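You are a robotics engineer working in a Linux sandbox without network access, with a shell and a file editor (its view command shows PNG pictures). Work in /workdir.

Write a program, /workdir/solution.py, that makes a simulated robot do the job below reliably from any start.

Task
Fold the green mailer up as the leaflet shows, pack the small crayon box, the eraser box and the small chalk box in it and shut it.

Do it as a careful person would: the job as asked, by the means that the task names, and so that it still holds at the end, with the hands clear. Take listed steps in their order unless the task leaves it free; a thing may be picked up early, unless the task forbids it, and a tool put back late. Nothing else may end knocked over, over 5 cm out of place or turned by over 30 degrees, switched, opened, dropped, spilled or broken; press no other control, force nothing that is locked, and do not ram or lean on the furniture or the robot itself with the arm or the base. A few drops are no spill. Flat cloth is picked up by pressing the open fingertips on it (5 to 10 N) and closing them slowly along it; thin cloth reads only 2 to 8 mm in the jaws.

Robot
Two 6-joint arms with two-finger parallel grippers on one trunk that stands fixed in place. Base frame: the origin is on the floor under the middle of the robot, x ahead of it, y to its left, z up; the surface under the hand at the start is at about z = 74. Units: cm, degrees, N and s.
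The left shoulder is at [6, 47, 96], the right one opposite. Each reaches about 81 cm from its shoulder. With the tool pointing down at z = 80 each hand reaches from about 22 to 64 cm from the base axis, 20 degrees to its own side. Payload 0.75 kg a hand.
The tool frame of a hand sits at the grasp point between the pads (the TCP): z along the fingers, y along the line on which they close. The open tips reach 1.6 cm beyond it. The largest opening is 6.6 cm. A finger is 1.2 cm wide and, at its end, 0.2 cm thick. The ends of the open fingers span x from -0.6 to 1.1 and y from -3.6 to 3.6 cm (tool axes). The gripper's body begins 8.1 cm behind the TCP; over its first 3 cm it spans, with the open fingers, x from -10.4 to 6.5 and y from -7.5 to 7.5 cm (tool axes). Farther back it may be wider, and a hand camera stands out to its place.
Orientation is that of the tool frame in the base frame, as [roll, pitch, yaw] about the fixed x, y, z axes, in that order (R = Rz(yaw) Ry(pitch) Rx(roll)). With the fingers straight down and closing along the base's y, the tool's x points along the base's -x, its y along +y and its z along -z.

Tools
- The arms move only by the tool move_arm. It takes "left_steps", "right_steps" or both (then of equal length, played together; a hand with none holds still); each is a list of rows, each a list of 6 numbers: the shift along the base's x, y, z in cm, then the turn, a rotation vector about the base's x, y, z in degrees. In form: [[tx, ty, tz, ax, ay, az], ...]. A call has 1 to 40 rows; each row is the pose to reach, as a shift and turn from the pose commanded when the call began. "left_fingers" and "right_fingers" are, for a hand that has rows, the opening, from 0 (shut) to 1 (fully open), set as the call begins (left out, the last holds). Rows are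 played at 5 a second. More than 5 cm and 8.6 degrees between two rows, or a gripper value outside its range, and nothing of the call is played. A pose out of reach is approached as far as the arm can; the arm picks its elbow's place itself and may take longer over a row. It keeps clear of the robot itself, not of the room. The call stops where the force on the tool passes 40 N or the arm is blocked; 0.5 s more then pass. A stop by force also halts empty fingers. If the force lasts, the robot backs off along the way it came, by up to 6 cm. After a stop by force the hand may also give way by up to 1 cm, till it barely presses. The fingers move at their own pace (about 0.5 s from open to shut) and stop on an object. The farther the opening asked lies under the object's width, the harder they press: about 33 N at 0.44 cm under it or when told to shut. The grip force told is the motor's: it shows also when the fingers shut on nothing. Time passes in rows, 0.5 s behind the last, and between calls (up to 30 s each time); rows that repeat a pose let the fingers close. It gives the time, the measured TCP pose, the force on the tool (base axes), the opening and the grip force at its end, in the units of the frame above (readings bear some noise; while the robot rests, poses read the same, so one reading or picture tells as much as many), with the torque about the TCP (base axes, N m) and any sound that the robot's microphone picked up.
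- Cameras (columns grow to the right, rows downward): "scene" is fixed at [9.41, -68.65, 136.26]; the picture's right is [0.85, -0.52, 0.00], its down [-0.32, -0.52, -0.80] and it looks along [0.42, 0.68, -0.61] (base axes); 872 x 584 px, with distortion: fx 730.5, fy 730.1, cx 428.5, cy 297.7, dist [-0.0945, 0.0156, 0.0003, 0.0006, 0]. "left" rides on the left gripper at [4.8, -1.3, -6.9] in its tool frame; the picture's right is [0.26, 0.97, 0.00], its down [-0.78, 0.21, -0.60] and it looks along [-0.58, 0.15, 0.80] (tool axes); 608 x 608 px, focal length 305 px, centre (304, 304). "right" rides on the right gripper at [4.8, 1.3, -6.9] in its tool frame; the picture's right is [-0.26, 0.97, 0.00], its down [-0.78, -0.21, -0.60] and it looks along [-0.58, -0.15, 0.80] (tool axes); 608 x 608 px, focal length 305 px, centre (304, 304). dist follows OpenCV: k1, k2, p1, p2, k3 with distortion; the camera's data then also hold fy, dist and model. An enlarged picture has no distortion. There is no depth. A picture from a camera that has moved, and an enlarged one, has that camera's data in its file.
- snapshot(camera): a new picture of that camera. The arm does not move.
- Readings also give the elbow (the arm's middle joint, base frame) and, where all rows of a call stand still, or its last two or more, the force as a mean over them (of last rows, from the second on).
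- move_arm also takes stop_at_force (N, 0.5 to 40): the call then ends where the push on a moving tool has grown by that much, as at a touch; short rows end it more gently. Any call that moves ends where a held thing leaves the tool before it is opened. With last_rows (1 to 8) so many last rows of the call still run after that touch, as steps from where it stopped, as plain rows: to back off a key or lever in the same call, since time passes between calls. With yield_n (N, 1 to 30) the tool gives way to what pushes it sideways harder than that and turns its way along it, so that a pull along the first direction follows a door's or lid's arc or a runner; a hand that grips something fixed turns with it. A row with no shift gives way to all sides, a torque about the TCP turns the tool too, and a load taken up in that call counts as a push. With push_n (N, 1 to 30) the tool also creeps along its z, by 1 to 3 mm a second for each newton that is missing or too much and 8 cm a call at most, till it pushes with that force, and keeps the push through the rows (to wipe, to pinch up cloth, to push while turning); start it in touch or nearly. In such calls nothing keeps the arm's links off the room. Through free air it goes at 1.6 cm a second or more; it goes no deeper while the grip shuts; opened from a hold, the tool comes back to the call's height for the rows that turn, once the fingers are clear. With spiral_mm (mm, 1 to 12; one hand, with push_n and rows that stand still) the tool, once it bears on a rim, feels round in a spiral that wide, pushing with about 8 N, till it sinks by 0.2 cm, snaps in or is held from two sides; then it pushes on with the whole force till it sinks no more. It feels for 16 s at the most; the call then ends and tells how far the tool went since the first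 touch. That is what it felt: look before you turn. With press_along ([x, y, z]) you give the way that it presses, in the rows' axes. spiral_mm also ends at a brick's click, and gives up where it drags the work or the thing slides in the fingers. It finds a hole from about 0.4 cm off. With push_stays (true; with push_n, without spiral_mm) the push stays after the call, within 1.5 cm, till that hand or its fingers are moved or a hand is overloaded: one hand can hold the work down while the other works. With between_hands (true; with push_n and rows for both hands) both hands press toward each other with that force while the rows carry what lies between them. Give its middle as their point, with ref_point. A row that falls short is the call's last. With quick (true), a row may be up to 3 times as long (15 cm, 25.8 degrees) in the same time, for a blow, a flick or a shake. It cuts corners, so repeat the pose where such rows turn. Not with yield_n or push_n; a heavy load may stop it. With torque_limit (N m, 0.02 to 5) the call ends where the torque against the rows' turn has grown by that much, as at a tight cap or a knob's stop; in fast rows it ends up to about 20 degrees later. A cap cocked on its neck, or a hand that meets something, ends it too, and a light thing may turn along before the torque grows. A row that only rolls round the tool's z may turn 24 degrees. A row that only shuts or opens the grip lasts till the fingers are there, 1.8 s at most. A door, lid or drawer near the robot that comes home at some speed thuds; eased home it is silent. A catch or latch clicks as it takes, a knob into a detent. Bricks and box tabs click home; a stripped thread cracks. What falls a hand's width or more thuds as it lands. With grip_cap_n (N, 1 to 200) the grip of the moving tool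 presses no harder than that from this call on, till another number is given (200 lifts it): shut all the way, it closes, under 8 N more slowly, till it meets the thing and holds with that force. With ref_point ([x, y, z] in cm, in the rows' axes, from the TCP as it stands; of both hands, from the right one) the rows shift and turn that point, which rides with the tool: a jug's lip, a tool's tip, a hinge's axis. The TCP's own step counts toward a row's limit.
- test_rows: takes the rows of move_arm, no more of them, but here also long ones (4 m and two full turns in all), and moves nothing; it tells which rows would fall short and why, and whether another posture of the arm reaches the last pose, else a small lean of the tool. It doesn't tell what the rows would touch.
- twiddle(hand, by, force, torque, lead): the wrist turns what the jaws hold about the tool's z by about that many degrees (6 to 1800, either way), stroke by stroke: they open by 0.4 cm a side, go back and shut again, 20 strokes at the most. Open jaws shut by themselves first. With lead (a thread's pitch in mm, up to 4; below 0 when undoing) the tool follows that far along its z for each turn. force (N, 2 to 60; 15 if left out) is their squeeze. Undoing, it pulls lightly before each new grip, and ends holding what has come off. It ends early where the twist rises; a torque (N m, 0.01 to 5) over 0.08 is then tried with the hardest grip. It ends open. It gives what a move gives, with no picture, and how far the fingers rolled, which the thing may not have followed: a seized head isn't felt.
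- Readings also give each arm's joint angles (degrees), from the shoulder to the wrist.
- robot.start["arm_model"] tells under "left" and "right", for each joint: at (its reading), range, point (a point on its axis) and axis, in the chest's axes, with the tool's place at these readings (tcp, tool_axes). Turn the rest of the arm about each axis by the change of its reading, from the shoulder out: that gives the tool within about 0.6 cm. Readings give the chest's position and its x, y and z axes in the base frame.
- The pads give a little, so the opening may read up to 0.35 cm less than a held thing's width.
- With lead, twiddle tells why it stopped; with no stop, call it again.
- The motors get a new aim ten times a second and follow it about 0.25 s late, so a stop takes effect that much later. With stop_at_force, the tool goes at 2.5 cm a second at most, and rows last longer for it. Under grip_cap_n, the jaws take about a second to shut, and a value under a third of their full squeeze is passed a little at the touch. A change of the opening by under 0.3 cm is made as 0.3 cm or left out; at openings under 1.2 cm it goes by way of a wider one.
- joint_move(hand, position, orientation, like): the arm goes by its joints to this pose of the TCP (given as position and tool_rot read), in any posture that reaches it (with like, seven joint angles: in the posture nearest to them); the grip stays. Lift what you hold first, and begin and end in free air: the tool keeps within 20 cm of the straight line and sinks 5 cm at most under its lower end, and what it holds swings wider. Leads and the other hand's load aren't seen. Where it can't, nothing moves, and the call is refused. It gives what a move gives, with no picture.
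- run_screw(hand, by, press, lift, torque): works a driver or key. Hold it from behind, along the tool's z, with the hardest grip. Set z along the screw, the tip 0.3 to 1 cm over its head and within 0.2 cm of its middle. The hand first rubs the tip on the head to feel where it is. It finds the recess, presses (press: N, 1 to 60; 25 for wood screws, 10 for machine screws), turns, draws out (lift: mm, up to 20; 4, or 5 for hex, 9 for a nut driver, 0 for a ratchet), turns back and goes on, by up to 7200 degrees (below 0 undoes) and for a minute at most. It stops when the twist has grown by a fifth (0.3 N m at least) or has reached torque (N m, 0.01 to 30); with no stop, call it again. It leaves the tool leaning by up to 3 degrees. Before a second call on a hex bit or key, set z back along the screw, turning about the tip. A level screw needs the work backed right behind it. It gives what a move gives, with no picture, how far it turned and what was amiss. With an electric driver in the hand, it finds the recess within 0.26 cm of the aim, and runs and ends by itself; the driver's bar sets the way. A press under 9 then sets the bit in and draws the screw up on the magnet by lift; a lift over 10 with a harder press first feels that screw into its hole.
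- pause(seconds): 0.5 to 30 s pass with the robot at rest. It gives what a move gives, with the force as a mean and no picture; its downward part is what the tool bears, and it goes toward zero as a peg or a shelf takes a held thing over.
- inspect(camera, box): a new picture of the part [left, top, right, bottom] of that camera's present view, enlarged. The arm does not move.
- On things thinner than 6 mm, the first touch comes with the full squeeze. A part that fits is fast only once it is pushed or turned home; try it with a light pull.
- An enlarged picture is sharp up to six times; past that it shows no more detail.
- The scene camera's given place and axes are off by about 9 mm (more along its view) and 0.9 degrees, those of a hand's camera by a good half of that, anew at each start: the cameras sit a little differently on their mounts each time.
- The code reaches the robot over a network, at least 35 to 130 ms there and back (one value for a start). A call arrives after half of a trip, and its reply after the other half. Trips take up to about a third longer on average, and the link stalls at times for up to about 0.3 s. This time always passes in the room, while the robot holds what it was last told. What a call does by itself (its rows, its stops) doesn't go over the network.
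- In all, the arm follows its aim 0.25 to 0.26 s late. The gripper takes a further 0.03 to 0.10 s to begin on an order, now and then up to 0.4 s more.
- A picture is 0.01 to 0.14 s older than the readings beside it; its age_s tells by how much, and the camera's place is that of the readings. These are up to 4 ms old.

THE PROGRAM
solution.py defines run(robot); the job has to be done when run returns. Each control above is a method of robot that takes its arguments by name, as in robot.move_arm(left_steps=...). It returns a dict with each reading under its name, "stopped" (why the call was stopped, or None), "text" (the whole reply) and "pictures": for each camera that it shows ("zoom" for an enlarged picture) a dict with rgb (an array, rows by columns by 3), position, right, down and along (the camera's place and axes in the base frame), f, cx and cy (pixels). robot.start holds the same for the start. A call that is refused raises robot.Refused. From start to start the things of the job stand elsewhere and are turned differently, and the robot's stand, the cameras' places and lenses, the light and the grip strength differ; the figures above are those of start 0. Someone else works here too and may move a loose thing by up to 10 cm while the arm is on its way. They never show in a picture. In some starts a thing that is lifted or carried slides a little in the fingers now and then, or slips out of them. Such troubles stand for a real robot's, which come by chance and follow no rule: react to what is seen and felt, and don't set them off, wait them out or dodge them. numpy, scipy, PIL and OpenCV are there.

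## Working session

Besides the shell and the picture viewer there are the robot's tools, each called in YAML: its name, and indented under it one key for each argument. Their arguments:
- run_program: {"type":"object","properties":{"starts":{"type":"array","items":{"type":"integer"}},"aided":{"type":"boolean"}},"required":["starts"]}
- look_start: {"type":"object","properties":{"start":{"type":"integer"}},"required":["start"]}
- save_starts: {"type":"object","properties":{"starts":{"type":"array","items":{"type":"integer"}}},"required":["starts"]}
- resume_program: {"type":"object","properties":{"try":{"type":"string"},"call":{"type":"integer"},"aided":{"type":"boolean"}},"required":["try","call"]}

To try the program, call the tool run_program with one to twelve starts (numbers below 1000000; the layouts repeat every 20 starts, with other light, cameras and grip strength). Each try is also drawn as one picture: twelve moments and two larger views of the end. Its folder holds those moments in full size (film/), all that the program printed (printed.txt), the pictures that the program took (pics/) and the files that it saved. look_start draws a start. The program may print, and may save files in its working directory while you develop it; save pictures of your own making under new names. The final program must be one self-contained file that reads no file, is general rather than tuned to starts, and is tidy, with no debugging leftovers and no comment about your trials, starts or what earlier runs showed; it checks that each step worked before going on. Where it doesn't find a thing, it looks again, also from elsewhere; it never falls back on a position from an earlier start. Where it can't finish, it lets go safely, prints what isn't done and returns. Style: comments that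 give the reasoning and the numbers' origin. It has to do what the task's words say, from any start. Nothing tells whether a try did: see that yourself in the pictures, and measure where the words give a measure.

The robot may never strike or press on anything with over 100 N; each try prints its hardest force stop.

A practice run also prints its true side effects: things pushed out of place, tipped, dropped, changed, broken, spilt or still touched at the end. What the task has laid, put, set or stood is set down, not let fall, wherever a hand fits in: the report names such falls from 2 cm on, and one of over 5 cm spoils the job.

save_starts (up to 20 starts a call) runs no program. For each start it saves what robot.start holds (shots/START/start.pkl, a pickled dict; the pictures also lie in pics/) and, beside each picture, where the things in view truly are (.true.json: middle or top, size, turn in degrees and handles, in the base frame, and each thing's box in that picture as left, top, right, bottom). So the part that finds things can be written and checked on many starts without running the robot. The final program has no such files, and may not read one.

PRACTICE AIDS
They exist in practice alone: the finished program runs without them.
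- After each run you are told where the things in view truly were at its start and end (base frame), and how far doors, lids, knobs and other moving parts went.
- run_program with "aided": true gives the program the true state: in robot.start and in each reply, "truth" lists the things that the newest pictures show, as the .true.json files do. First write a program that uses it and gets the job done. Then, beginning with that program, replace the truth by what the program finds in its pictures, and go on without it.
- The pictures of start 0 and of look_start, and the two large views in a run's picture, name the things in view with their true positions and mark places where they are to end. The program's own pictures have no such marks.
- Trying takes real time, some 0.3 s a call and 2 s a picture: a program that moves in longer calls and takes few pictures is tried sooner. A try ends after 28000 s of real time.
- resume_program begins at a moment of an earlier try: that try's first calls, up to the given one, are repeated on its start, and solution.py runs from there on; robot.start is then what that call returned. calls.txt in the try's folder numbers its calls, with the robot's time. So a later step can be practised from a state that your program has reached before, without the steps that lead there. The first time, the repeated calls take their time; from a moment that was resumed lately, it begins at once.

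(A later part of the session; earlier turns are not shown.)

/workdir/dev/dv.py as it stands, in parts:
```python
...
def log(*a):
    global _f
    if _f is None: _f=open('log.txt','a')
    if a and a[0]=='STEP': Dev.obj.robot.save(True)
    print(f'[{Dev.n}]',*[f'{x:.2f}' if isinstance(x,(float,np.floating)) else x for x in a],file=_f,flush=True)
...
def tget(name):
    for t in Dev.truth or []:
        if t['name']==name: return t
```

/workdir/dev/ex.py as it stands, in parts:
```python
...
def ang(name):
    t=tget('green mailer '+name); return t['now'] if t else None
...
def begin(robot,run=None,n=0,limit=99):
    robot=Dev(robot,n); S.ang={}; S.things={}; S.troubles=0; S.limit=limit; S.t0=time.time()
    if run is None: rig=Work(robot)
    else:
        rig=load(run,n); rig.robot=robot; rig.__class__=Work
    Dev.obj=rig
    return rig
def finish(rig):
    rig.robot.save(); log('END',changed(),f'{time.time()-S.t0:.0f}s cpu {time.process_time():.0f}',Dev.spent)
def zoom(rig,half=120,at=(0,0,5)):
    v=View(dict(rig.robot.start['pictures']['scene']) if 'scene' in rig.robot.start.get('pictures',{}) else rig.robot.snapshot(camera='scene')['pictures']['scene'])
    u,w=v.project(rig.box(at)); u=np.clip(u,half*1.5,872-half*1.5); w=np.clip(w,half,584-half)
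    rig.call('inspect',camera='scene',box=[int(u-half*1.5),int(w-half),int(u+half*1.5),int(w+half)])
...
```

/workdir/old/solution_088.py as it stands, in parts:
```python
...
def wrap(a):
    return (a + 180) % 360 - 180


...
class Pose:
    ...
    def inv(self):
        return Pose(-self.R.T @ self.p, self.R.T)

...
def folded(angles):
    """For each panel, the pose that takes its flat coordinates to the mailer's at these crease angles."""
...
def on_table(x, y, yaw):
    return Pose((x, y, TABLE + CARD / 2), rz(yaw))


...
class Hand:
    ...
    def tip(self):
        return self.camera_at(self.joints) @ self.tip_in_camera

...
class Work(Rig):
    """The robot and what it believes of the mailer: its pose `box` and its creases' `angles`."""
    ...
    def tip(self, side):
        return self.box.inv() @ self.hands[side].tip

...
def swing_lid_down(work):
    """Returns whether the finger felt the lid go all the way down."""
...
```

```bash
cd /workdir; dev/lg 200 090 85 | awk -F'[][]' '$2>=484 && $2<=545'; for s in 74 94 96; do echo == $s; dev/lg 200 090 $s | sed -n '/STEP 13/,$p'; done
```

```text
[484] LOOK fold_tuck:76 2 330 0.80 moved [-0.2 1.1] 3 off [0 0.05] 0.2 {'tuck': (61, 58), 'topL': (84, 94), 'innerL': (93, 86), 'innerR': (95, 86)}
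[484] STEP 14 shut the lid
[485] set_backstop:55 mailer(33.7,-10.5,74.1,-70,0)
[486] set_backstop:56 l e[0 -0.1 -0.1] F[6 5 -3] w0.0 
[488] swing_lid_down:114 r e[0.1 0.1 0.3] F[-3 7 3] w4.32 tuck=77
[489] swing_lid_down:116 r e[0.1 0.1 0.5] F[-2 5 5] w4.32 tuck=100
[490] swing_lid_down:116 r e[0.1 0.1 0.6] F[-3 3 4] w4.32 lid=12 tuck=114
[491] swing_lid_down:116 r e[0.2 0.3 0.5] F[-3 5 4] w4.18 back=91 tuck=126 mailer(33.2,-10.7,74.1,-71,0)
[492] swing_lid_down:116 r e[0.1 0.5 0.6] F[-3 5 2] w4.16 tuck=131 mailer(32.7,-10.9,74.1,-72,0)
[493] swing_lid_down:116 r e[0.2 0.7 0.8] F[-2 6 4] w4.16 lid=19
[494] swing_lid_down:116 r e[0.1 0.7 0.9] F[-2 5 5] w4.16 lid=26
[495] swing_lid_down:116 r e[0.1 0.6 0.9] F[-1 3 6] w4.2 lid=34
[496] swing_lid_down:122 r e[0.1 1.1 1] F[3 0 10] w4.28 lid=38 tuck=134
[497] swing_lid_down:127 r e[0.2 0.7 0.5] F[2 -2 6] w4.86 lid=1 mailer(29.6,-12.0,74.1,-72,0)
[498] swing_lid_down:132 r e[0.1 0.8 1.1] F[1 0 16] w4.82 
[498] press 0.43
[499] swing_lid_down:137 tuck=102 mailer(26.7,-13.0,79.0,-73,14)
[501] watch:103 lid=7 tuck=80 mailer(30.6,-14.7,74.1,-68,0)
[505] LOOK shut_lid:150 3 621 0.91 [542, 562, 452] moved [3.2 -5.3] 3 off [-0.6 -0.29] -0.6 {'lid': (6, 7), 'topL': (83, 94), 'innerL': (93, 86), 'topR': (76, 93), 'innerR': (95, 86)}
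[509] LOOK hold:129 3 626 0.83 moved [-0.1 0.1] 0 off [-0.51 -0.13] -0.5 {'tuck': (61, 80), 'topL': (83, 94), 'topR': (76, 93), 'innerR': (95, 86)}
[511] shut_on_card:113 r e[0 0.2 0.1] F[0 -2 0] w0.2 tuck=64
[512] hold:135 r e[0 0.3 0.6] F[-1 -4 5] w0.2 lid=4 tuck=3 mailer(30.6,-14.7,74.6,-68,5)
[513] hold:142 r e[-0.2 -0.1 0] F[0 3 -3] w0.2 tuck=16 mailer(30.1,-8.9,75.9,-101,19)
[516] LOOK fold_wing:31 2 261 0.68 moved [0.5 -2.4] -1 off [0.66 -1.17] -1.2 {'lid': (-7, 4), 'tuck': (7, 17), 'topL': (83, 94), 'innerL': (93, 86), 'wingL': (95, 91), 'topR': (76, 93), 'innerR': (95,
[517] open_and_leave:108 r e[0 -0.1 0] F[-1 3 -2] w3.5 tuck=22 mailer(30.0,-8.9,75.5,-101,15)
[518] open_and_leave:109 lid=7 tuck=30 mailer(33.0,-12.3,74.1,-84,0)
[523] LOOK hold:129 3 605 0.92 moved [2.1 2.1] 18 off [-0.61 -0.29] -0.6 {'front': (88, 90), 'tuck': (16, 30), 'topL': (82, 94), 'innerL': (93, 86), 'topR': (76, 93)}
[523] TROUBLE the mailer has moved
[524] open_and_leave:108 l e[0 0 0] F[-3 -3 1] w5.0 
[526] open_and_leave:108 r e[0 0 0] F[0 3 -1] w6.6 
[528] LOOK recover:165 1 282 0.96 moved [-0.1 -0.1] 0 off [-0.74 -0.24] -0.7 {'lid': (6, 7), 'tuck': (27, 30), 'topL': (81, 94), 'innerL': (93, 86), 'topR': (75, 93)}
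[532] LOOK recover:167 3 649 0.94 moved [0 0] 0 off [-0.71 -0.24] -0.6 {'tuck': (31, 30), 'earFL': (78, 89), 'topL': (75, 94), 'innerL': (95, 86), 'topR': (71, 93), 'innerR': (97, 86), 'wingR': (104, 
[533] NOTE left hand out of reach, approached as far as the arm can: row 18 (row 18: joint 2 at its end (1 is at the shoulder); short by 2.3 cm and 0.0 degrees)
[533] TROUBLE a pose is out of reach
[534] open_and_leave:108 l e[0 0 0] F[-6 -6 2] w0.0 
[536] LOOK recover:165 1 248 0.96 moved [-0.1 0.2] 0 off [-0.53 -0.15] -0.7 {'back': (93, 89), 'lid': (3, 7), 'earFL': (77, 89), 'topL': (75, 94), 'innerL': (95, 86), 'topR': (71, 93), 'innerR': (97, 
[540] LOOK recover:167 3 677 0.92 moved [0.1 -0.1] 0 off [-0.66 -0.23] -0.6 {'tuck': (28, 30), 'earFL': (78, 89), 'topL': (75, 94), 'innerL': (96, 86), 'topR': (67, 93), 'innerR': (97, 86), 'wingR': (
[541] NOTE left hand out of reach, approached as far as the arm can: row 18 (row 18: joint 2 at its end (1 is at the shoulder); short by 2.5 cm and 0.0 degrees)
[541] TROUBLE a pose is out of reach
[542] open_and_leave:108 l e[0 0 0] F[-6 -5 2] w0.0 
[544] LOOK recover:165 1 262 0.97 moved [-0.1 0.1] 0 off [-0.57 -0.16] -0.7 {'back': (92, 89), 'lid': (4, 7), 'earFL': (78, 89), 'topL': (75, 94), 'innerL': (96, 86), 'topR': (67, 93), 'innerR': (97, 
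== 74
[483] STEP 13 fold the tuck
[484] open_and_leave:108 l e[0 0.2 0.1] F[0 0 -2] w3.48 
[490] LOOK hold:129 3 701 0.80 moved [0 0.1] 0 off [0.41 0.11] -0.3 {'topL': (85, 94), 'innerL': (93, 85), 'topR': (75, 94), 'innerR': (95, 85)}
[492] shut_on_card:113 r e[0 0 0] F[1 -4 0] w0.17 
[493] hold:135 r e[-0.1 0.1 0.4] F[2 -4 5] w0.17 
[496] LOOK fold_tuck:69 2 351 0.83 moved [0 -0.1] 0 off [0.34 0.1] -0.4 {'topL': (85, 94), 'innerL': (93, 85), 'topR': (75, 94), 'innerR': (96, 85)}
[497] set_backstop:55 tuck=2
[498] set_backstop:56 l e[0.1 0 -0.2] F[8 5 -4] w0.0 
[500] fold_tuck:72 r e[-0.4 -0.2 0.4] F[1 -6 8] w0.17 lid=8 tuck=100 mailer(33.5,-10.5,74.2,-73,1)
[501] fold_tuck:73 r e[-0.4 -0.2 0] F[0 0 -1] w0.17 lid=4 tuck=66
[502] open_and_leave:108 r e[0 0 0] F[0 -3 1] w1.98 tuck=58
[505] LOOK fold_tuck:76 2 286 0.69 moved [-0.4 0.7] 1 off [0.62 0.23] -1.1 {'topL': (85, 94), 'innerL': (93, 85), 'innerR': (96, 85)}
[505] STEP 14 shut the lid
[506] set_backstop:55 mailer(33.1,-10.6,74.1,-72,0)
[507] set_backstop:56 l e[0.1 -0.1 -0.3] F[8 5 -4] w0.0 
[509] swing_lid_down:114 r e[0.1 0.1 0.5] F[-2 4 2] w4.3 tuck=79
[510] swing_lid_down:116 r e[0 0.2 0.5] F[-3 5 4] w4.3 tuck=100
[511] swing_lid_down:116 r e[0.1 0.3 0.6] F[-3 4 4] w4.3 lid=14 tuck=111
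[512] swing_lid_down:116 r e[0.1 0.4 0.6] F[-1 4 4] w4.33 lid=21 tuck=116
[513] swing_lid_down:116 r e[0.1 0.3 0.7] F[-3 3 4] w4.35 lid=29
[514] swing_lid_down:116 r e[0.1 0.3 0.5] F[-2 2 2] w4.33 lid=37 tuck=119
[515] swing_lid_down:116 r e[0.1 0.3 0.5] F[0 1 3] w4.35 lid=45
[516] swing_lid_down:116 r e[0 0.3 0.5] F[0 1 6] w4.35 lid=52
[517] swing_lid_down:122 r e[-0.1 0.2 0.3] F[2 -5 6] w4.35 lid=66 tuck=111
[518] swing_lid_down:127 r e[-0.1 0.3 0.3] F[2 -4 3] w4.85 lid=86 tuck=93 mailer(33.5,-10.4,74.1,-74,0)
[519] swing_lid_down:132 r e[-0.1 0.3 0.5] F[-1 0 7] w4.83 lid=92 tuck=88
[520] swing_lid_down:132 r e[-0.1 0.3 0.8] F[0 -1 12] w4.8 
[520] press -0.18
[527] LOOK shut_lid:150 3 840 0.95 [799, 769, 634] moved [-0.1 0] 0 off None at [33.84 -10.29] -74 {'lid': 86}
[528] END 1620s cpu 40 {'move_arm': array([360 , 1388.89]), 'snapshot': array([162 , 161.75]), 'pause': array([5 , 27.75]), 'inspect': array([1 , 3.29])}
== 94
[459] STEP 13 fold the tuck
[460] open_and_leave:108 l e[0.1 0.1 0.1] F[-1 0 -2] w3.49 tuck=-1 mailer(33.2,-10.9,74.1,-75,0)
[466] LOOK hold:129 3 634 0.78 moved [0.1 -0.1] 0 off [0.29 0.08] -0.2 {'earFL': (82, 89), 'topL': (71, 94), 'innerL': (97, 86), 'topR': (71, 94), 'innerR': (97, 86)}
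[468] shut_on_card:113 r e[0.1 0 -0.1] F[1 -4 0] w0.18 
[469] hold:135 r e[0 0.1 0.2] F[2 -4 1] w0.18 lid=-1
[472] LOOK fold_tuck:69 2 355 0.97 moved [-0.2 0.2] 0 off [0.34 0] -0.6 {'earFL': (82, 89), 'topL': (71, 94), 'innerL': (97, 86), 'topR': (72, 94), 'innerR': (97, 86)}
[474] set_backstop:56 l e[-0.2 0.1 -0.3] F[8 5 -3] w0.0 
[476] fold_tuck:72 r e[-0.4 0 0.4] F[1 -5 6] w0.2 lid=6 tuck=101 mailer(33.9,-10.0,74.2,-73,0)
[477] fold_tuck:73 r e[-0.4 0.1 -0.1] F[-1 -1 -1] w0.18 lid=3 tuck=66
[478] open_and_leave:108 r e[-0.1 0.2 0.1] F[0 -3 2] w1.98 tuck=58
[481] LOOK fold_tuck:76 2 288 0.84 moved [-0.6 1] 2 off [0.83 0.3] -0.7 {'earFL': (82, 89), 'earBL': (81, 89), 'topL': (70, 94), 'innerL': (98, 86), 'innerR': (97, 86)}
[481] STEP 14 shut the lid
[482] set_backstop:55 mailer(33.4,-10.1,74.1,-72,0)
[483] set_backstop:56 l e[0 0.1 -0.2] F[8 6 -4] w0.0 
[485] swing_lid_down:114 r e[0 0.1 0.5] F[-5 5 2] w4.3 tuck=77
[486] swing_lid_down:116 r e[0 0.1 0.6] F[-1 3 3] w4.3 lid=6 tuck=99
[487] swing_lid_down:116 r e[0 0.1 0.8] F[-2 3 5] w4.3 lid=16 tuck=111
[488] swing_lid_down:116 r e[0 0.2 0.7] F[-3 4 4] w4.32 lid=19 tuck=118
[489] swing_lid_down:116 r e[0 0.3 0.8] F[-2 3 4] w4.34 lid=26
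[490] swing_lid_down:116 r e[0 0.2 0.7] F[-3 2 4] w4.34 lid=34 tuck=121
[491] swing_lid_down:116 r e[0 0.1 0.8] F[-1 2 3] w4.36 lid=41
[492] swing_lid_down:116 r e[0 0.1 0.7] F[0 1 2] w4.36 lid=49
[493] swing_lid_down:122 r e[-0.2 0.2 0.6] F[3 -5 5] w4.28 lid=62
[494] swing_lid_down:127 r e[-0.1 0.1 0.4] F[2 -4 4] w4.9 lid=86 tuck=94
[495] swing_lid_down:132 r e[-0.2 0.1 0.6] F[-1 -1 7] w4.88 lid=92 tuck=88
[496] swing_lid_down:132 r e[-0.2 0.2 0.9] F[0 -2 11] w4.84 
[496] press -0.15
[503] LOOK shut_lid:150 3 762 0.99 [753, 720, 588] moved [0 -0.5] 0 off None at [33.97 -9.88] -73 {'lid': 87}
[504] END 1588s cpu 41 {'move_arm': array([341 , 1368.2]), 'snapshot': array([157., 151]), 'pause': array([5 , 27.35]), 'inspect': array([1 , 2.22])}
== 96
[478] STEP 13 fold the tuck
[479] open_and_leave:108 l e[0 0.2 0.1] F[-1 -1 -2] w3.49 tuck=-1
[485] LOOK hold:129 3 669 0.87 moved [-0.1 -0.1] 0 off [-0.08 -0.1] -0.0 {'topL': (85, 94), 'innerL': (93, 85), 'topR': (78, 93), 'innerR': (95, 86)}
[487] shut_on_card:113 r e[0 0 -0.1] F[1 4 0] w0.19 mailer(33.3,-10.7,74.2,-75,0)
[488] hold:135 r e[-0.1 0.1 0.2] F[1 -4 3] w0.19 lid=-1
[491] LOOK fold_tuck:69 2 357 0.92 moved [0 0.1] 0 off [-0.02 -0.23] 0.1 {'topL': (85, 94), 'innerL': (93, 86), 'topR': (77, 93), 'innerR': (95, 86)}
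[493] set_backstop:56 l e[-0.1 -0.1 -0.2] F[7 5 -4] w0.0 
[495] fold_tuck:72 r e[-0.4 -0.2 0.3] F[1 -6 6] w0.19 lid=7 tuck=100 mailer(33.9,-10.3,74.2,-73,0)
[496] fold_tuck:73 r e[-0.3 -0.1 -0.1] F[0 0 0] w0.19 lid=3 tuck=66
[497] open_and_leave:108 r e[0 0.1 0.1] F[0 -2 2] w1.97 tuck=58
[500] LOOK fold_tuck:76 2 356 0.81 moved [-0.3 0.8] 2 off [0.48 0.07] -0.4 {'topL': (85, 94), 'innerL': (93, 86), 'innerR': (95, 86)}
[500] STEP 14 shut the lid
[501] set_backstop:55 mailer(33.5,-10.4,74.1,-73,0)
[502] set_backstop:56 l e[0 0 -0.2] F[7 6 -4] w0.0 
[504] swing_lid_down:114 r e[0.1 0 0.4] F[-3 5 3] w4.3 tuck=78
[505] swing_lid_down:116 r e[0.1 0.2 0.9] F[-3 5 3] w4.3 tuck=93
[506] swing_lid_down:116 r e[0.1 0.2 1] F[-3 4 4] w4.28 lid=12 tuck=105
[507] swing_lid_down:116 r e[0 0.2 0.8] F[-2 4 3] w4.28 lid=21 tuck=114
[508] swing_lid_down:116 r e[0 0.3 0.9] F[-2 3 4] w4.3 lid=28
[509] swing_lid_down:116 r e[0 0.1 0.9] F[-2 2 3] w4.33 lid=35
[510] swing_lid_down:116 r e[0 0.1 0.8] F[-3 1 3] w4.35 lid=42 tuck=118
[511] swing_lid_down:116 r e[-0.1 0.1 0.9] F[0 -1 6] w4.35 lid=49
[512] swing_lid_down:122 r e[-0.2 0 0.8] F[2 -4 4] w4.39 lid=61 tuck=109
[513] swing_lid_down:127 r e[-0.2 0.1 0.7] F[1 -4 4] w4.75 lid=81 tuck=98 mailer(33.9,-10.2,74.1,-73,0)
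[514] swing_lid_down:132 r e[-0.2 0 0.7] F[-1 -1 4] w4.75 lid=89 tuck=91
[515] swing_lid_down:132 r e[-0.2 0 0.7] F[-2 0 5] w4.75 tuck=88
[516] swing_lid_down:132 r e[-0.2 0 1] F[-1 -1 9] w4.7 
[516] press -0.29
[523] LOOK shut_lid:150 3 792 0.97 [771, 739, 604] moved [0 -0.1] 0 off None at [34 -10.37] -73 {'lid': 87}
[524] END 1846s cpu 38 {'move_arm': array([368 , 1624.63]), 'snapshot': array([150., 156]), 'pause': array([5 , 27.73]), 'inspect': array([1 , 2.86])}
```

```bash
cd /workdir; cat src/b_mailer.py; cat runs/088_start85/printed.txt; tail -120 runs/088_start85/calls.txt | cut -c1-150 | head -5
```

```text
from a_geometry import *

# ----------------------------------------------------------------------------------------------
# The mailer: rigid panels on creases
# ----------------------------------------------------------------------------------------------
# The die cut was measured on rectified pictures of the flat blank. Mailer axes: origin in the
# middle of the bottom, x to the right, y toward the lid, z up. L and R are the sides x < 0, x > 0.

CARD = 0.28


def die_cut():
    panels = {}

    def add(name, parent, pivot, axis, outline):
        a = np.array(outline, float)
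        if np.sum(a[:, 0] * np.roll(a[:, 1], -1) - a[:, 1] * np.roll(a[:, 0], -1)) < 0:
            a = a[::-1]
        panels[name] = dict(parent=parent, pivot=vec(*pivot, 0), axis=vec(*axis, 0), outline=a)

    def both(half):
        return half + [(-x, y) for x, y in half[::-1] if x]

    add("bottom", None, (0, 0), (1, 0), both([(9.3, -5.15), (9.3, 5.15)]))
    add("front", "bottom", (0, -5.15), (-1, 0),
        both([(0, -9.78), (0.6, -9.93), (1.0, -10.35), (1.12, -10.84), (9.0, -10.84), (9.0, -5.15)]))
    add("back", "bottom", (0, 5.15), (1, 0), both([(9.0, 5.15), (9.0, 10.96)]))
    add("lid", "back", (0, 10.96), (1, 0), both([(8.26, 10.96), (8.26, 20.93)]))
    add("tuck", "lid", (0, 20.93), (1, 0),
        both([(7.78, 20.93), (7.78, 23.9), (7.62, 24.7), (7.2, 25.38), (6.48, 25.9), (5.65, 26.07)]))
    ear = [(9.0, 5.47), (13.33, 5.47), (13.73, 5.9), (13.73, 9.08), (11.27, 10.52), (9.0, 10.66)]
    wing = [(8.26, 11.24), (9.0, 11.33), (9.82, 11.67), (10.56, 12.18), (11.51, 13.11), (12.56, 14.51),
            (13.14, 15.47), (13.14, 18.5), (8.26, 20.25)]
    for end, s in (("L", -1), ("R", 1)):
        for name, parent, outline in (
                ("earF", "front", [(x, -y) for x, y in ear]),
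                ("earB", "back", ear),
                ("outer", "bottom", [(9.3, -5.15), (10, -5.27), (15.14, -5.27), (15.14, 5.27), (10, 5.27), (9.3, 5.15)]),
                ("top", "outer" + end, [(15.14, -4.85), (15.81, -4.83), (15.81, 4.83), (15.14, 4.85)]),
                ("inner", "top" + end, [(15.81, -4.83), (21.35, -4.54), (21.35, 4.54), (15.81, 4.83)]),
                ("wing", "lid", wing)):
            add(name + end, parent, (s * outline[0][0], 0), (0, -s), [(s * x, y) for x, y in outline])
    return panels


PANELS = die_cut()
NAMES = list(PANELS)


def folded(angles):
    """For each panel, the pose that takes its flat coordinates to the mailer's at these crease angles."""
    poses = {}
    for name, panel in PANELS.items():
        R = rot(panel["axis"] * angles.get(name, 0.0))
        turn = Pose(panel["pivot"] - R @ panel["pivot"], R)
        poses[name] = poses[panel["parent"]] @ turn if panel["parent"] else turn
    return poses


def within(outline, xy):
    x, y = xy[:, :1], xy[:, 1:2]
    a, b = outline, np.roll(outline, -1, 0)
    crossing = (b[:, 0] - a[:, 0]) * (y - a[:, 1]) / (b[:, 1] - a[:, 1] + 1e-12) + a[:, 0]
    return (((a[:, 1] > y) != (b[:, 1] > y)) & (x < crossing)).sum(1) % 2 == 1


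def ray_hits(poses, eye, rays):
    """How far along each ray (1 = its end) each panel is met; inf where it is missed."""
    hits = np.full((len(rays), len(NAMES)), np.inf)
    for i, name in enumerate(NAMES):
        o, d = poses[name].inv()(eye), rays @ poses[name].R
        s = -o[2] / np.where(np.abs(d[:, 2]) < 1e-9, 1e-9, d[:, 2])
        met = (s > 0) & within(PANELS[name]["outline"], o[:2] + s[:, None] * d[:, :2])
        hits[met, i] = s[met]
    return hits


def edge_samples(step):
    """Rows of (panel number, x, y, direction) along all panel edges."""
    rows = []
    for i, name in enumerate(NAMES):
        a = PANELS[name]["outline"]
        for p, q in zip(a, np.roll(a, -1, 0)):
            n = int(round(np.linalg.norm(q - p) / step))
            rows += [[i, *(p + (q - p) * (k + 0.5) / n), *unit(q - p)] for k in range(n)]
    return np.array(rows)


def carried_by():
    """[i, j] is true where crease j moves panel i."""
    table = np.zeros((len(NAMES), len(NAMES)), bool)
    for i, name in enumerate(NAMES):
        while PANELS[name]["parent"]:
            table[i, NAMES.index(name)] = True
            name = PANELS[name]["parent"]
    return table


EDGES = edge_samples(0.4)
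CARRIED = carried_by()
Trouble at 'pack the eraser box': stopped in row 5 (left hand): the held thing left the tool; the commanded pose is now the measured one
The mailer is folded, packed and shut.
484 947.2 s move_arm
485 949.0 s move_arm
486 950.7 s move_arm
487 956.4 s move_arm
488 960.8 s move_arm
```

```bash
cd /workdir; cat dev/dv.py; ls runs/090_start85/st | sort -n | tr '\n' ' ' | cut -c1-2000 | tail -c 400; cat dev/py; ls runs | tail -12
```

```text
"""dev harness: logging, state pickles for resume"""
import sys, pickle, os, builtins, time, glob
import numpy as np
sys.path.insert(0,'/workdir/src')
np.set_printoptions(precision=2,suppress=True,linewidth=220)
_f=None
def log(*a):
    global _f
    if _f is None: _f=open('log.txt','a')
    if a and a[0]=='STEP': Dev.obj.robot.save(True)
    print(f'[{Dev.n}]',*[f'{x:.2f}' if isinstance(x,(float,np.floating)) else x for x in a],file=_f,flush=True)
builtins.log=log
class Dev:
    spent={}; n=0; obj=None; truth=None; last=None
    def __init__(s,robot,n=0):
        s._r=robot; s.start=robot.start; s.Refused=robot.Refused; Dev.n=n; Dev.obj=None
        global _f; _f=None
        os.makedirs('st',exist_ok=True); Dev.truth=robot.start.get('truth'); Dev.last=robot.start
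    def save(s,force=False):
        if Dev.obj is not None and (force or not os.path.exists(f'st/{Dev.n}.pkl')): pickle.dump(Dev.obj,open(f'st/{Dev.n}.pkl','wb'))
    def __reduce__(s): return (type(None),())
    def __getattr__(s,name):
        f=getattr(s._r,name)
        def g(**kw):
            t0=time.time(); r=f(**kw); Dev.n+=1; Dev.spent[name]=Dev.spent.get(name,np.zeros(2))+(1,time.time()-t0)
            if 'truth' in r: Dev.truth=r['truth']
            if 'left_position' in r: Dev.last=r
            if r.get('stopped'): log('STOPPED',r['stopped'])
            for l in r.get('text','').split('\n'):
                if 'out of reach' in l or 'sound' in l or 'heard' in l: log('NOTE',l[:220])
            with open('texts.txt','a') as t: t.write(f'--- {Dev.n} {name} { {k:v for k,v in kw.items() if "steps" not in k} }\n{r.get("text")}\n')
            return r
        return g
def load(run,n):
    d=sorted(glob.glob(f'/workdir/runs/{run}*'),key=len)[0]
    return pickle.load(open(f'{d}/st/{n}.pkl','rb'))
def tangles():
    return ' '.join(f"{t['name'].replace('green mailer ','').replace('left','L').replace('right','R')}={t['now']}" for t in Dev.truth or [] if 'now' in t)
def tget(name):
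    for t in Dev.truth or []:
        if t['name']==name: return t
 317.pkl 318.pkl 319.pkl 320.pkl 321.pkl 324.pkl 325.pkl 326.pkl 327.pkl 328.pkl 331.pkl 333.pkl 335.pkl 337.pkl 339.pkl 340.pkl 341.pkl 342.pkl 344.pkl 345.pkl 346.pkl 347.pkl 348.pkl 349.pkl 350.pkl 351.pkl 353.pkl 354.pkl 357.pkl 359.pkl 361.pkl 363.pkl 365.pkl 366.pkl 367.pkl 368.pkl 370.pkl 371.pkl 372.pkl 373.pkl 374.pkl 375.pkl 376.pkl 377.pkl 379.pkl 380.pkl 383.pkl 385.pkl 387.pkl 389.pk
#!/bin/bash
cd /tmp; PYTHONPATH=$PYTHONPATH:/workdir/dev python3 "$@"
089_start93
089_start94
089_start95
089_start96
089_start97
089_start99
090_start123
090_start130
090_start74
090_start85
090_start94
090_start96
```

```bash
cd /workdir; cat src/c_vision.py
```

```text
from b_mailer import *

# ----------------------------------------------------------------------------------------------
# Pictures
# ----------------------------------------------------------------------------------------------

SHRINK = 4


class View:
    """A picture with its camera's pose (x right, y down, z ahead)."""

    def __init__(self, picture):
        u, _, v = np.linalg.svd(np.array([picture["right"], picture["down"], picture["along"]], float).T)
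        self.pose = Pose(picture["position"], u @ v)
        self.f = vec(picture["f"], picture.get("fy", picture["f"]))
        self.centre = vec(picture["cx"], picture["cy"]) - 0.5
        self.dist = picture.get("dist")
        self.rgb = np.asarray(picture["rgb"])
        # The tint is the log ratio of red and of blue to green; the 12 grey levels keep the grain of
        # dark parts out of it. `green` is about 0.4 on the card and about 0 on the table in any light.
        soft = cv2.GaussianBlur(self.rgb.astype(np.float32), (0, 0), 0.7)
        self.tint = np.log((soft[..., ::2] + 12) / (soft[..., 1:2] + 12))
        self.green = -self.tint.max(2)
        self.bright = soft.max(2)
        # Against the light the card is nearly black, yet still green when pooled with its dark neighbours.
        dark = (self.bright < 24).astype(np.float32)[..., None]
        pooled = cv2.GaussianBlur(np.dstack([self.rgb * dark, dark]), (0, 0), 2.5)
        red, green, blue = np.moveaxis(pooled[..., :3] + pooled[..., 3:] + 1e-6, 2, 0)
        self.green = np.where(dark[..., 0], np.maximum(self.green, np.log(green / np.maximum(red, blue)) - 0.1), self.green)
        self.not_green = self.rgb[..., ::2].mean(2, dtype=np.float32)
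        # +1 on card, -1 where there is surely none, 0 on dark things: the robot may hide card there.
        self.vote = np.where(self.green > 0.2, 1, np.where((self.green < 0.1) & (self.bright > 90), -1, 0)).astype(np.float32)
        self.coarse = cv2.resize(self.vote, None, fx=1 / SHRINK, fy=1 / SHRINK, interpolation=cv2.INTER_AREA)

    def depth(self, points):
        return (points - self.pose.p) @ self.pose.R[:, 2]

    def project(self, points):
        d = (points - self.pose.p) @ self.pose.R
        xy = d[..., :2] / np.maximum(d[..., 2:], 1e-3)
        if self.dist is not None:
            r2 = np.minimum(np.sum(xy * xy, -1, keepdims=True), 1.5)
            xy = xy * (1 + self.dist[0] * r2 + self.dist[1] * r2 * r2)
        return xy * self.f + self.centre

    def shows(self, points, rim=4):
        uv = self.project(points)
        size = vec(*self.rgb.shape[1::-1])
        return (self.depth(points) > 2) & np.all((uv > rim) & (uv < size - 1 - rim), -1)


def sample(image, uv, outside=0.0):
    return map_coordinates(image, [uv[..., 1], uv[..., 0]], order=1, cval=outside)


def sharpest_rise(image, uv, normal, offset):
    """Sub-pixel place of the rise in `image` within 2.5 px of the offset along the normal."""
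    e = np.arange(-2.5, 2.6, 0.5)
    profile = sample(image, uv[:, None] + (offset[:, None] + e)[..., None] * normal[:, None])
    rise = np.maximum(np.diff(profile, axis=1), 0) ** 2 + 1e-6
    return offset + rise @ (e[1:] - 0.25) / rise.sum(1)


def contour(view, poses):
    """Points on the panels' edges as the view sees them: panel, place, pixel, outward normal in the
    picture, and how far along the ray just outside of the edge another panel lies (1 = at the edge)."""
    panel = EDGES[:, 0].astype(int)
    R = np.array([poses[n].R for n in NAMES])[panel]
    P = np.einsum("nij,nj->ni", R[:, :, :2], EDGES[:, 1:3]) + np.array([poses[n].p for n in NAMES])[panel]
    along = np.einsum("nij,nj->ni", R[:, :, :2], EDGES[:, 3:5])
    out = np.cross(along, P - view.pose.p)
    out *= (np.sign(np.sum(out * np.cross(along, R[:, :, 2]), 1)) / np.linalg.norm(out, axis=1))[:, None]
    P = P + R[:, :, 2] * (CARD / 2 * np.sign(np.sum(out * R[:, :, 2], 1)))[:, None]
    seen = view.shows(P)
    panel, P, along, out = panel[seen], P[seen], along[seen], out[seen]
    uv = view.project(P)
    normal = (view.project(P + 0.01 * along) - uv)[:, ::-1] * [1, -1]
    outward = np.sign(np.sum(normal * (view.project(P + 0.01 * out) - uv), 1))
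    normal *= (outward / (np.linalg.norm(normal, axis=1) + 1e-12))[:, None]
    hits = ray_hits(poses, view.pose.p, P + 0.3 * out - view.pose.p)
    hits[np.arange(len(P)), panel] = np.inf
    return panel, P, uv, normal, hits.min(1, initial=np.inf)


def overlap(views, pose, angles):
    """The sum of the views' votes inside the mailer's silhouette: a coarse but far-reaching measure of fit."""
    panels = [(pose @ p)(np.pad(PANELS[n]["outline"], ((0, 0), (0, 1)))) for n, p in folded(angles).items()]
    total = 0.0
    for view in views:
        mask = np.zeros(view.coarse.shape, np.uint8)
        for P in panels:
            d = view.depth(P) - 1
            if d.min() < 0:
                P = [c for p, q, a, b in zip(P, np.roll(P, -1, 0), d, np.roll(d, -1))
                     for c in [p] * int(a > 0) + [p + (q - p) * a / (a - b + 1e-9)] * int(a * b < 0)]
            if len(P) > 2:
                uv = (view.project(np.array(P)) + 0.5) / SHRINK - 0.5
                cv2.fillPoly(mask, [np.round(uv * 16).astype(np.int32)], 1, shift=4)
        total += view.coarse[mask > 0].sum()
    return total


def seek_outline(view, uv, normal, reach):
    """Offsets along the normals to where green gives way to something lit that is not green.
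    Dark things don't count: they may be a finger in front of the card."""
    step = 0.5 if reach < 8 else 1.0
    s = np.arange(-reach - 4, reach + 4.01, step)
    k = int(3 / step)
    line = uv[:, None] + s[None, :, None] * normal[:, None]
    green, bright = sample(view.green, line), sample(view.bright, line)
    card = np.cumsum(np.clip((green - 0.1) / 0.15, 0, 1), 1)
    behind = np.cumsum(np.clip((0.25 - green) / 0.15, 0, 1) * np.clip((bright - 45) / 25, 0, 1), 1)
    j = np.arange(k, len(s) - k - 1)
    score = np.minimum(card[:, j] - card[:, j - k], behind[:, j + k] - behind[:, j]) / k
    best = np.argmax(score - 0.3 * np.abs(s[j]) / reach, 1)
    found = score[np.arange(len(uv)), best] > 0.6
    return sharpest_rise(view.not_green, uv, normal, s[j][best] + step / 2), found


class Fit:
    """Draws the model onto the green outline in some views, by Gauss-Newton steps with a narrowing search.
    Unknown are the mailer's pose, a correction of each camera and the named creases; the `doubt`s
    are their standard deviations beforehand (cm, degrees)."""

    def __init__(self, views, pose, angles, doubt, camera_doubt, crease_doubt=None, reaches=(24, 16, 10, 6, 4, 3)):
        self.views, self.pose, self.angles = views, pose, dict(angles)
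        self.creases = list(crease_doubt or {})
        spread = np.r_[doubt, np.tile(np.repeat(camera_doubt, 3), len(views)), [crease_doubt[n] for n in self.creases]]
        prior = np.diag(1 / spread ** 2)
        x = np.zeros(len(spread))
        for reach in reaches:
            J, r, self.panel, self.against = self.measure(reach)
            scale = max(0.7, reach / 5)
            dx = np.zeros(len(x))
            for widen in (3, 2, 1, 1, 1):
                # Neighbouring edge points share their errors, so each counts as twice as noisy.
                w = 1 / (1 + ((r - J @ dx) / (scale * widen)) ** 2) / (2 * scale) ** 2
                information = (J * w[:, None]).T @ J + prior
                dx = np.linalg.solve(information, J.T @ (w * r) - prior @ x)
            x += dx
            self.apply(dx)
        self.covariance = np.linalg.inv(information)
        self.panel = self.panel[np.abs(r - J @ dx) < 1.5]
        self.support = len(self.panel)
        self.agreement = self.support / (self.support + len(self.against) + 1)

    def measure(self, reach):
        """Derivatives, offsets and panels of the edge points found, and the panels of those that the picture denies."""
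        poses = {n: self.pose @ p for n, p in folded(self.angles).items()}
        first_crease = 6 + 6 * len(self.views)
        rows, offsets, panels, against = [], [], [], []
        for k, view in enumerate(self.views):
            panel, P, uv, normal, behind = contour(view, poses)
            offset, found = seek_outline(view, uv, normal, reach)
            use = found & np.isinf(behind)
            wrong = (sample(view.vote, uv - 4 * normal) < 0) | (sample(view.vote, uv + 4 * normal) > 0)
            against.append(panel[wrong & ~found & np.isinf(behind)])
            panel, P, uv, normal = panel[use], P[use], uv[use], normal[use]
            G = np.stack([np.sum((view.project(P + 0.01 * e) - uv) * normal, 1) / 0.01 for e in np.eye(3)], 1)
            J = np.zeros((len(P), first_crease + len(self.creases)))
            J[:, :6] = np.c_[G, np.radians(np.cross(P - self.pose.p, G))]
            J[:, 6 + 6 * k:12 + 6 * k] = -np.c_[G, np.radians(np.cross(P - view.pose.p, G))]
            for i, name in enumerate(self.creases):
                swing = np.cross(poses[name].R @ PANELS[name]["axis"], P - poses[name](PANELS[name]["pivot"]))
                J[:, first_crease + i] = CARRIED[panel, NAMES.index(name)] * np.radians(np.sum(swing * G, 1))
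            rows.append(J)
            offsets.append(offset[use])
            panels.append(panel)
        return np.vstack(rows), np.concatenate(offsets), np.concatenate(panels), np.concatenate(against)

    def apply(self, dx):
        def moved(pose, d):
            return Pose(pose.p + d[:3], rot(d[3:6]) @ pose.R)

        self.pose = moved(self.pose, dx)
        for k, view in enumerate(self.views):
            view.pose = moved(view.pose, dx[6 + 6 * k:])
        for name, d in zip(self.creases, dx[6 + 6 * len(self.views):]):
            self.angles[name] = self.angles.get(name, 0.0) + d


def on_table(x, y, yaw):
    return Pose((x, y, TABLE + CARD / 2), rz(yaw))


def climb(views, pose, angles, creases):
    """Pattern search for the best overlap, over the pose on the table and the named creases. Each cm
    and degree of change has its price, so that what the views don't show stays as it was believed."""
    price = np.r_[8, 8, 2, np.full(len(creases), 0.5)]

    def state(x):
        return on_table(*pose.p[:2] + x[:2], pose.yaw + x[2]), {**angles, **{n: angles[n] + d for n, d in zip(creases, x[3:])}}

    def score(x):
        return overlap(views, *state(x)) - price @ np.abs(x)

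    x = np.zeros(len(price))
    best = score(x)
    for size in (4, 4, 2, 2, 1, 1, 0.5):
        for i in range(len(x))[::-1]:
            if i >= 3 and size == 4:
                values = np.arange(0, 111, 10) - angles[creases[i - 3]]
            else:
                values = x[i] + vec(-2, -1, 1, 2) * size * (1 if i < 2 else 4)
            for value in values:
                candidate = np.r_[x[:i], value, x[i + 1:]]
                if (s := score(candidate)) > best:
                    x, best = candidate, s
    return state(x)


def match(views, votes, height, outlines, yaws):
    """Lays the views' votes (+1 for, -1 against) on a 0.5 cm map at that height and tries the outlines
    on it everywhere. Returns the best pose, and the share of the outlines that had a vote for it."""
    cell, x0, y0 = 0.5, -15.0, -85.0
    half = int(np.linalg.norm(np.vstack(outlines), axis=1).max() / cell) + 4
    Y, X = np.meshgrid(np.arange(y0, 75, cell), np.arange(x0, 100, cell))
    P = np.stack([X, Y, np.full_like(X, height)], -1)
    # At a grazing angle, upright things would smear far over the map.
    steep = [np.linalg.norm(P - v.pose.p, axis=2) < 2.5 * (v.pose.p[2] - height) for v in views]
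    laid = np.array([ok * v.shows(P) * sample(vote, v.project(P)) for v, vote, ok in zip(views, votes, steep)], np.float32)
    total, best = np.clip(laid.sum(0), -1, 1), (-np.inf,)
    for yaw in yaws:
        shape = np.zeros((2 * half + 1, 2 * half + 1), np.uint8)
        for outline in outlines:
            corners = (outline @ rz(yaw)[:2, :2].T / cell + half)[:, ::-1]
            cv2.fillPoly(shape, [np.round(corners * 16).astype(np.int32)], 1, shift=4)
        rim = cv2.dilate(shape, np.ones((9, 9), np.uint8)) - shape
        _, score, _, (j, i) = cv2.minMaxLoc(cv2.matchTemplate(total, shape - np.float32(0.5) * rim, cv2.TM_CCORR))
        if score > best[0]:
            share = np.mean(laid[:, i:i + len(shape), j:j + len(shape)].max(0)[shape > 0] > 0)
            best = (score, on_table(x0 + (i + half) * cell, y0 + (j + half) * cell, yaw), share)
    return best[1:]


def find_blank(views):
    votes = [np.where(v.green > 0.22, 1.0, -1.0 * (v.bright > 70)) for v in views]
    return match(views, votes, TABLE + CARD, [p["outline"] for p in PANELS.values()], range(-180, 180, 4))


def find_fingertips(views, tip, opening):
    """Corrects `tip`, the fingertips' pose in a hand camera's frame, on the open fingers' outline.
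    The fingers are what stays dark in all views while the room behind them changes."""
    view = views[0]
    image = np.max([v.bright for v in views], 0)
    table = np.median(image[:200])
    t = np.linspace(0.15, 0.9, 14)[:, None]
    points, along, middle = [], [], []
    for s in (-1, 1):
        # Outline edges of a finger, triangulated from pictures at several openings: the 1 cm wide
        # end, and the first 2 cm of the inner far edge and of the outer near edge.
        for a, b in (((0.5, 0, 0), (-0.5, 0, 0)), ((-0.5, 0, 0), (-1.28, 0.21, -2)), ((0.46, 0.09, 0), (0.83, 0.94, -2))):
            a, b = ((vec(*c) + [0, opening / 2, 0]) * [1, s, 1] for c in (a, b))
            points.append(a + t * (b - a))
            along.append(np.tile(unit(b - a), (len(t), 1)))
            middle.append(np.tile(vec(0, s * (opening / 2 + 0.3), -1.2), (len(t), 1)))
    points, along, middle = np.vstack(points), np.vstack(along), np.vstack(middle)

    def pixels(pose, P):
        d = pose(P)
        return d[:, :2] / d[:, 2:] * view.f + view.centre

    x = np.zeros(6)
    for reach in (18, 12, 8, 5, 3):
        pose = tip @ nudge(x)
        uv = pixels(pose, points)
        normal = (pixels(pose, points + 0.01 * along) - uv)[:, ::-1] * [1, -1]
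        normal *= (np.sign(np.sum(normal * (uv - pixels(pose, middle)), 1)) / np.linalg.norm(normal, axis=1))[:, None]
        s = np.arange(-reach - 3, reach + 3.1)
        lit = np.clip((sample(image, uv[:, None] + s[None, :, None] * normal[:, None]) / table - 0.4) / 0.3, 0, 1)
        rise = lit[:, 4:] - lit[:, :-4]
        best = np.argmax(rise - 0.3 * np.abs(s[2:-2]) / reach, 1)
        found = rise[np.arange(len(uv)), best] > 0.5
        edge = uv + sharpest_rise(image, uv, normal, s[2:-2][best])[:, None] * normal

        def misfit(x):
            off = np.sum((pixels(tip @ nudge(x), points) - edge) * normal, 1)[found]
            return np.r_[off / max(1.0, reach / 5), x[:3] / 1.0, x[3:] / 0.4]

        result = least_squares(misfit, x, loss="soft_l1")
        x = result.x
    return tip @ nudge(x), np.sum(np.abs(result.fun[:-6]) < 1.5) / len(points)
```

```bash
cd /workdir; cp solution.py /tmp/solution_keep.py; cmp solution.py old/solution_088.py; cat >> dev/ex.py <<'EOF'
def cage_probe(work,pics=False):
    """logs where the right fingertips are, against the true lid and tuck"""
    t=tget('green mailer')
    if not t: return
    box=on_table(*t['centre'][:2],t['yaw']); a=dict(back=ang('back wall'),lid=ang('lid'),tuck=ang('tuck flap'))
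    if None in a.values(): return
    P=folded(a); h=work.hands['right']; tip=box.inv()@h.tip
    y=tip.R[:,1]*np.sign(tip.R[1,1])
    on_lid=P['lid'].inv()(tip.p+y*h.opening/2); on_tuck=P['tuck'].inv()(tip.p-y*h.opening/2)
    log('   probe',a,'wings',ang('left lid wing'),ang('right lid wing'),'lidfinger',(on_lid-(0,20.93,-0.14)).round(2),'tuckfinger',(on_tuck-(0,20.93,-0.14)).round(2),'true box in believed',work.box.inv()(box.p)[:2].round(2),f'{wrap(box.yaw-work.box.yaw):.1f}')
    if pics: zoom(work,60,(0,0,9))
EOF
cat > solution.py <<'EOF'
import sys; sys.path.insert(0,'/workdir/dev')
from ex import *
import ex
def run(robot):
    _go=Work.go
    def go(self,paths,*a,**k):
        _go(self,paths,*a,**k)
        if 'right' in paths and not k.get('free'): cage_probe(self,True)
    Work.go=go
    work=begin(robot,'090_start85',484,limit=0)
    try: swing_lid_down(work)
    finally: finish(work)
EOF
```

```text
(no output)
```

resume_program:
  try: "090_start85"
  call: 484
  aided: true

```text
start 85: the program ran to its end; ended at 1008 s after 41 calls; force stops 0; side effects: none; picture: runs/091_start85/film.png
truly, at the start (base frame, cm): green mailer middle [39.0, -13.7, 74.1], turned -60.0 degrees; small crayon box middle [53.8, 33.5, 75.2], turned -33.0 degrees; green mailer inside top [39.3, -13.5, 74.3], turned -60.0 degrees; eraser box middle [48.7, 26.5, 75.2], turned -33.0 degrees; small chalk box middle [44.0, 20.1, 75.2], turned -33.0 degrees; green mailer front wall middle [32.1, -17.7, 74.1], turned to 0.0 degrees (shut 90.0, open 0.0); green mailer left outer wall middle [32.8, -3.1, 74.1], turned to -0.0 degrees (shut 90.0, open 0.0); green mailer left front ear middle [26.5, -8.0, 74.1], turned to -0.0 degrees (shut 90.0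, open 0.0); green mailer left wall top middle [31.1, -0.3, 74.1], turned to -0.0 degrees (shut 90.0, open 0.0); green mailer back wall middle [45.9, -9.6, 74.1], turned to -0.0 degrees (shut 90.0, open 0.0); green mailer left back ear middle [40.1, 0.0, 74.1], turned to 0.0 degrees (shut 90.0, open 0.0); green mailer left inner wall middle [29.5, 2.4, 74.1], turned to -0.0 degrees (shut 90.0, open 0.0); supply tray middle [48.7, 26.5, 74.5], turned -36.0 degrees; green mailer right front ear middle [37.8, -27.4, 74.1], turned to -0.0 degrees (shut 90.0, open 0.0); green mailer right outer wall middle [45.2, -24.2, 74.1], turned to -0.0 degrees (shut 90.0, open 0.0); green mailer lid middle [52.7, -5.6, 74.1], turned to -0.0 degrees (shut 90.0, open 0.0)
truly, at the end (base frame, cm): green mailer middle [34.0, -10.3, 74.1], turned -72.0 degrees; small crayon box middle [34.2, -10.0, 75.1], turned 19.0 degrees; eraser box middle [36.0, -15.1, 75.1], turned 19.0 degrees; small chalk box middle [33.0, -5.5, 75.1], turned 18.0 degrees; green mailer lid middle [34.1, -10.3, 79.7], turned to 91.5 degrees (shut 90.0, open 0.0); green mailer left wall top middle [31.2, -1.7, 79.9], turned to 93.5 degrees (shut 90.0, open 0.0); green mailer front wall middle [29.1, -11.9, 77.0], turned to 89.3 degrees (shut 90.0, open 0.0); green mailer tuck flap middle [29.4, -11.8, 76.9], turned to 88.1 degrees (shut 90.0, open 0.0); green mailer left lid wing middle [31.6, -2.5, 77.6], turned to 91.4 degrees (shut 90.0, open 0.0); green mailer right wall top middle [36.9, -18.9, 79.9], turned to 93.3 degrees (shut 90.0, open 0.0); green mailer back wall middle [38.9, -8.7, 77.1], turned to 91.2 degrees (shut 90.0, open 0.0); green mailer left inner wall middle [31.3, -2.1, 77.1], turned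 to 85.8 degrees (shut 90.0, open 0.0); green mailer left front ear middle [28.4, -2.7, 76.9], turned to 89.4 degrees (shut 90.0, open 0.0); green mailer left outer wall middle [31.1, -1.4, 77.1], turned to 89.5 degrees (shut 90.0, open 0.0); green mailer right lid wing middle [36.7, -17.9, 77.6], turned to 93.2 degrees (shut 90.0, open 0.0); green mailer left back ear middle [33.9, -0.8, 76.9], turned to 89.5 degrees (shut 90.0, open 0.0)
truly, parts that move: green mailer front wall turns from 90 (shut) to 0 (open) degrees: 0 at the start, 0 to 141.8 on the way, 89.3 at the end; green mailer left outer wall turns from 90 (shut) to 0 (open) degrees: -0 at the start, -0 to 90.5 on the way, 89.5 at the end; green mailer left front ear turns from 90 (shut) to 0 (open) degrees: -0 at the start, -11.2 to 152.9 on the way, 89.4 at the end; green mailer left wall top turns from 90 (shut) to 0 (open) degrees: -0 at the start, -0 to 99.5 on the way, 93.5 at the end; green mailer back wall turns from 90 (shut) to 0 (open) degrees: -0 at the start, -0.1 to 138.6 on the way, 91.2 at the end; green mailer left back ear turns from 90 (shut) to 0 (open) degrees: 0 at the start, -1.1 to 135.1 on the way, 89.5 at the end; green mailer left inner wall turns from 90 (shut) to 0 (open) degrees: -0 at the start, -0 to 109.1 on the way, 85.8 at the end; green mailer right front ear turns from 90 (shut) to 0 (open) degrees: -0 at the start, -11.2 to 146.1 on the way, 89.4 at the end
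```

```bash
cd /workdir; dev/lg 260 091 85; ls runs/091_start85/pics
```

```text
091_start85
[485] set_backstop:55 back=90 earFL=89 earBL=89 outerL=90 topL=94 innerL=86 wingL=91 earBR=89 topR=94 wingR=93 mailer(33.8,-10.5,74.1,-70,0)
[486] set_backstop:56 l e[-0.1 -0.1 0] F[6 5 -4] w0.0 front=90
[487] come_from_above:103 tuck=58
[488] swing_lid_down:114 r e[0.1 0.1 0.4] F[-3 5 4] w4.32 tuck=76
[488] probe {'back': 90.4, 'lid': 1.8, 'tuck': 75.6} wings 91.40 93.20 lidfinger [-0.83 -0.4 -0.8] tuckfinger [-0.94 3.3 0.3] true box in believed [0.08 -0.23] 1.8
[491] swing_lid_down:116 r e[0.1 0.2 0.7] F[-3 6 5] w4.32 lid=5 tuck=98
[491] probe {'back': 90.4, 'lid': 5.1, 'tuck': 97.5} wings 91.40 93.20 lidfinger [-0.85 -1.53 -0.61] tuckfinger [-0.96 3.38 -0.06] true box in believed [0.08 -0.23] 1.8
[494] swing_lid_down:116 r e[0.1 0.2 0.7] F[-3 4 5] w4.32 lid=13 tuck=113
[494] probe {'back': 91.2, 'lid': 13.0, 'tuck': 112.9} wings 91.40 93.20 lidfinger [-0.88 -2.42 -0.27] tuckfinger [-1.03 3.72 -0.42] true box in believed [0.08 -0.23] 1.8
[497] swing_lid_down:116 r e[0 0.3 0.6] F[-2 4 4] w4.34 lid=17 tuck=120
[497] probe {'back': 91.3, 'lid': 16.9, 'tuck': 120.3} wings 91.40 93.20 lidfinger [-0.97 -3.13 0.82] tuckfinger [-1.13 5.28 -0.52] true box in believed [0.08 -0.23] 1.8
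[500] swing_lid_down:116 r e[0.1 0.4 0.6] F[-3 4 4] w4.2 lid=23 tuck=126
[500] probe {'back': 91.3, 'lid': 22.9, 'tuck': 125.9} wings 91.40 93.20 lidfinger [-0.96 -3.52 0.73] tuckfinger [-1.03 5.27 -0.55] true box in believed [0.08 -0.55] 0.8
[503] swing_lid_down:116 r e[0.1 0.4 0.6] F[-1 3 1] w4.16 lid=30 tuck=129
[503] probe {'back': 91.3, 'lid': 30.1, 'tuck': 128.8} wings 91.40 93.20 lidfinger [-0.96 -3.73 0.64] tuckfinger [-1.05 5.19 -0.62] true box in believed [0.08 -0.55] 0.8
[506] swing_lid_down:116 r e[0 0.4 0.7] F[-2 3 3] w4.18 lid=38
[506] probe {'back': 91.3, 'lid': 37.9, 'tuck': 129.3} wings 91.40 93.20 lidfinger [-1.01 -3.84 0.57] tuckfinger [-1.09 5.09 -0.64] true box in believed [0.08 -0.55] 0.8
[509] swing_lid_down:116 r e[0 0.3 0.7] F[0 1 4] w4.18 lid=46
[509] probe {'back': 91.3, 'lid': 46.0, 'tuck': 129.8} wings 91.40 93.20 lidfinger [-1.07 -3.95 0.5] tuckfinger [-1.16 4.99 -0.62] true box in believed [0.08 -0.55] 0.8
[512] swing_lid_down:122 r e[-0.1 0.3 0.5] F[4 -4 6] w4.2 lid=59
[512] probe {'back': 91.3, 'lid': 58.6, 'tuck': 128.4} wings 91.40 93.20 lidfinger [-1.19 -4.32 0.47] tuckfinger [-1.25 4.1 -0.71] true box in believed [0.11 -0.45] 0.8
[515] swing_lid_down:127 r e[-0.1 0.3 0.4] F[2 -3 5] w4.78 lid=84 tuck=95 mailer(34.0,-10.3,74.1,-72,0)
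[515] probe {'back': 91.0, 'lid': 84.0, 'tuck': 95.2} wings 91.40 93.20 lidfinger [-1.11 -4.12 0.19] tuckfinger [-1.07 -0.8 -0.38] true box in believed [-0.05 0.02] -0.2
[518] swing_lid_down:132 r e[-0.1 0.3 0.4] F[-2 1 8] w4.76 lid=92 tuck=88
[518] probe {'back': 91.2, 'lid': 91.5, 'tuck': 88.0} wings 91.40 93.20 lidfinger [-1.11 -4.12 0.07] tuckfinger [-1.08 -1.46 -0.34] true box in believed [-0.05 0.02] -0.2
[521] swing_lid_down:132 r e[-0.1 0.3 0.7] F[-1 0 12] w4.7 
[521] probe {'back': 91.2, 'lid': 91.5, 'tuck': 88.0} wings 91.40 93.20 lidfinger [-1.11 -4.12 0.08] tuckfinger [-1.08 -1.43 -0.28] true box in believed [-0.05 0.02] -0.2
[523] press -0.28
[525] END 112s cpu 3 {'move_arm': array([17 , 74.57]), 'snapshot': array([12 , 17.13]), 'inspect': array([12 , 19.21])}
537_right.json
537_right.png
542_scene.json
542_scene.png
543_zoom.json
543_zoom.png
545_scene.json
545_scene.png
546_zoom.json
546_zoom.png
548_scene.json
548_scene.png
549_zoom.json
549_zoom.png
551_scene.json
551_scene.png
552_zoom.json
552_zoom.png
554_scene.json
554_scene.png
555_zoom.json
555_zoom.png
557_scene.json
557_scene.png
558_zoom.json
558_zoom.png
560_scene.json
560_scene.png
561_zoom.json
561_zoom.png
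563_scene.json
563_scene.png
564_zoom.json
564_zoom.png
566_scene.json
566_scene.png
567_zoom.json
567_zoom.png
569_scene.json
569_scene.png
570_zoom.json
570_zoom.png
572_scene.json
572_scene.png
573_zoom.json
573_zoom.png
575_scene.json
575_scene.png
576_zoom.json
576_zoom.png
```

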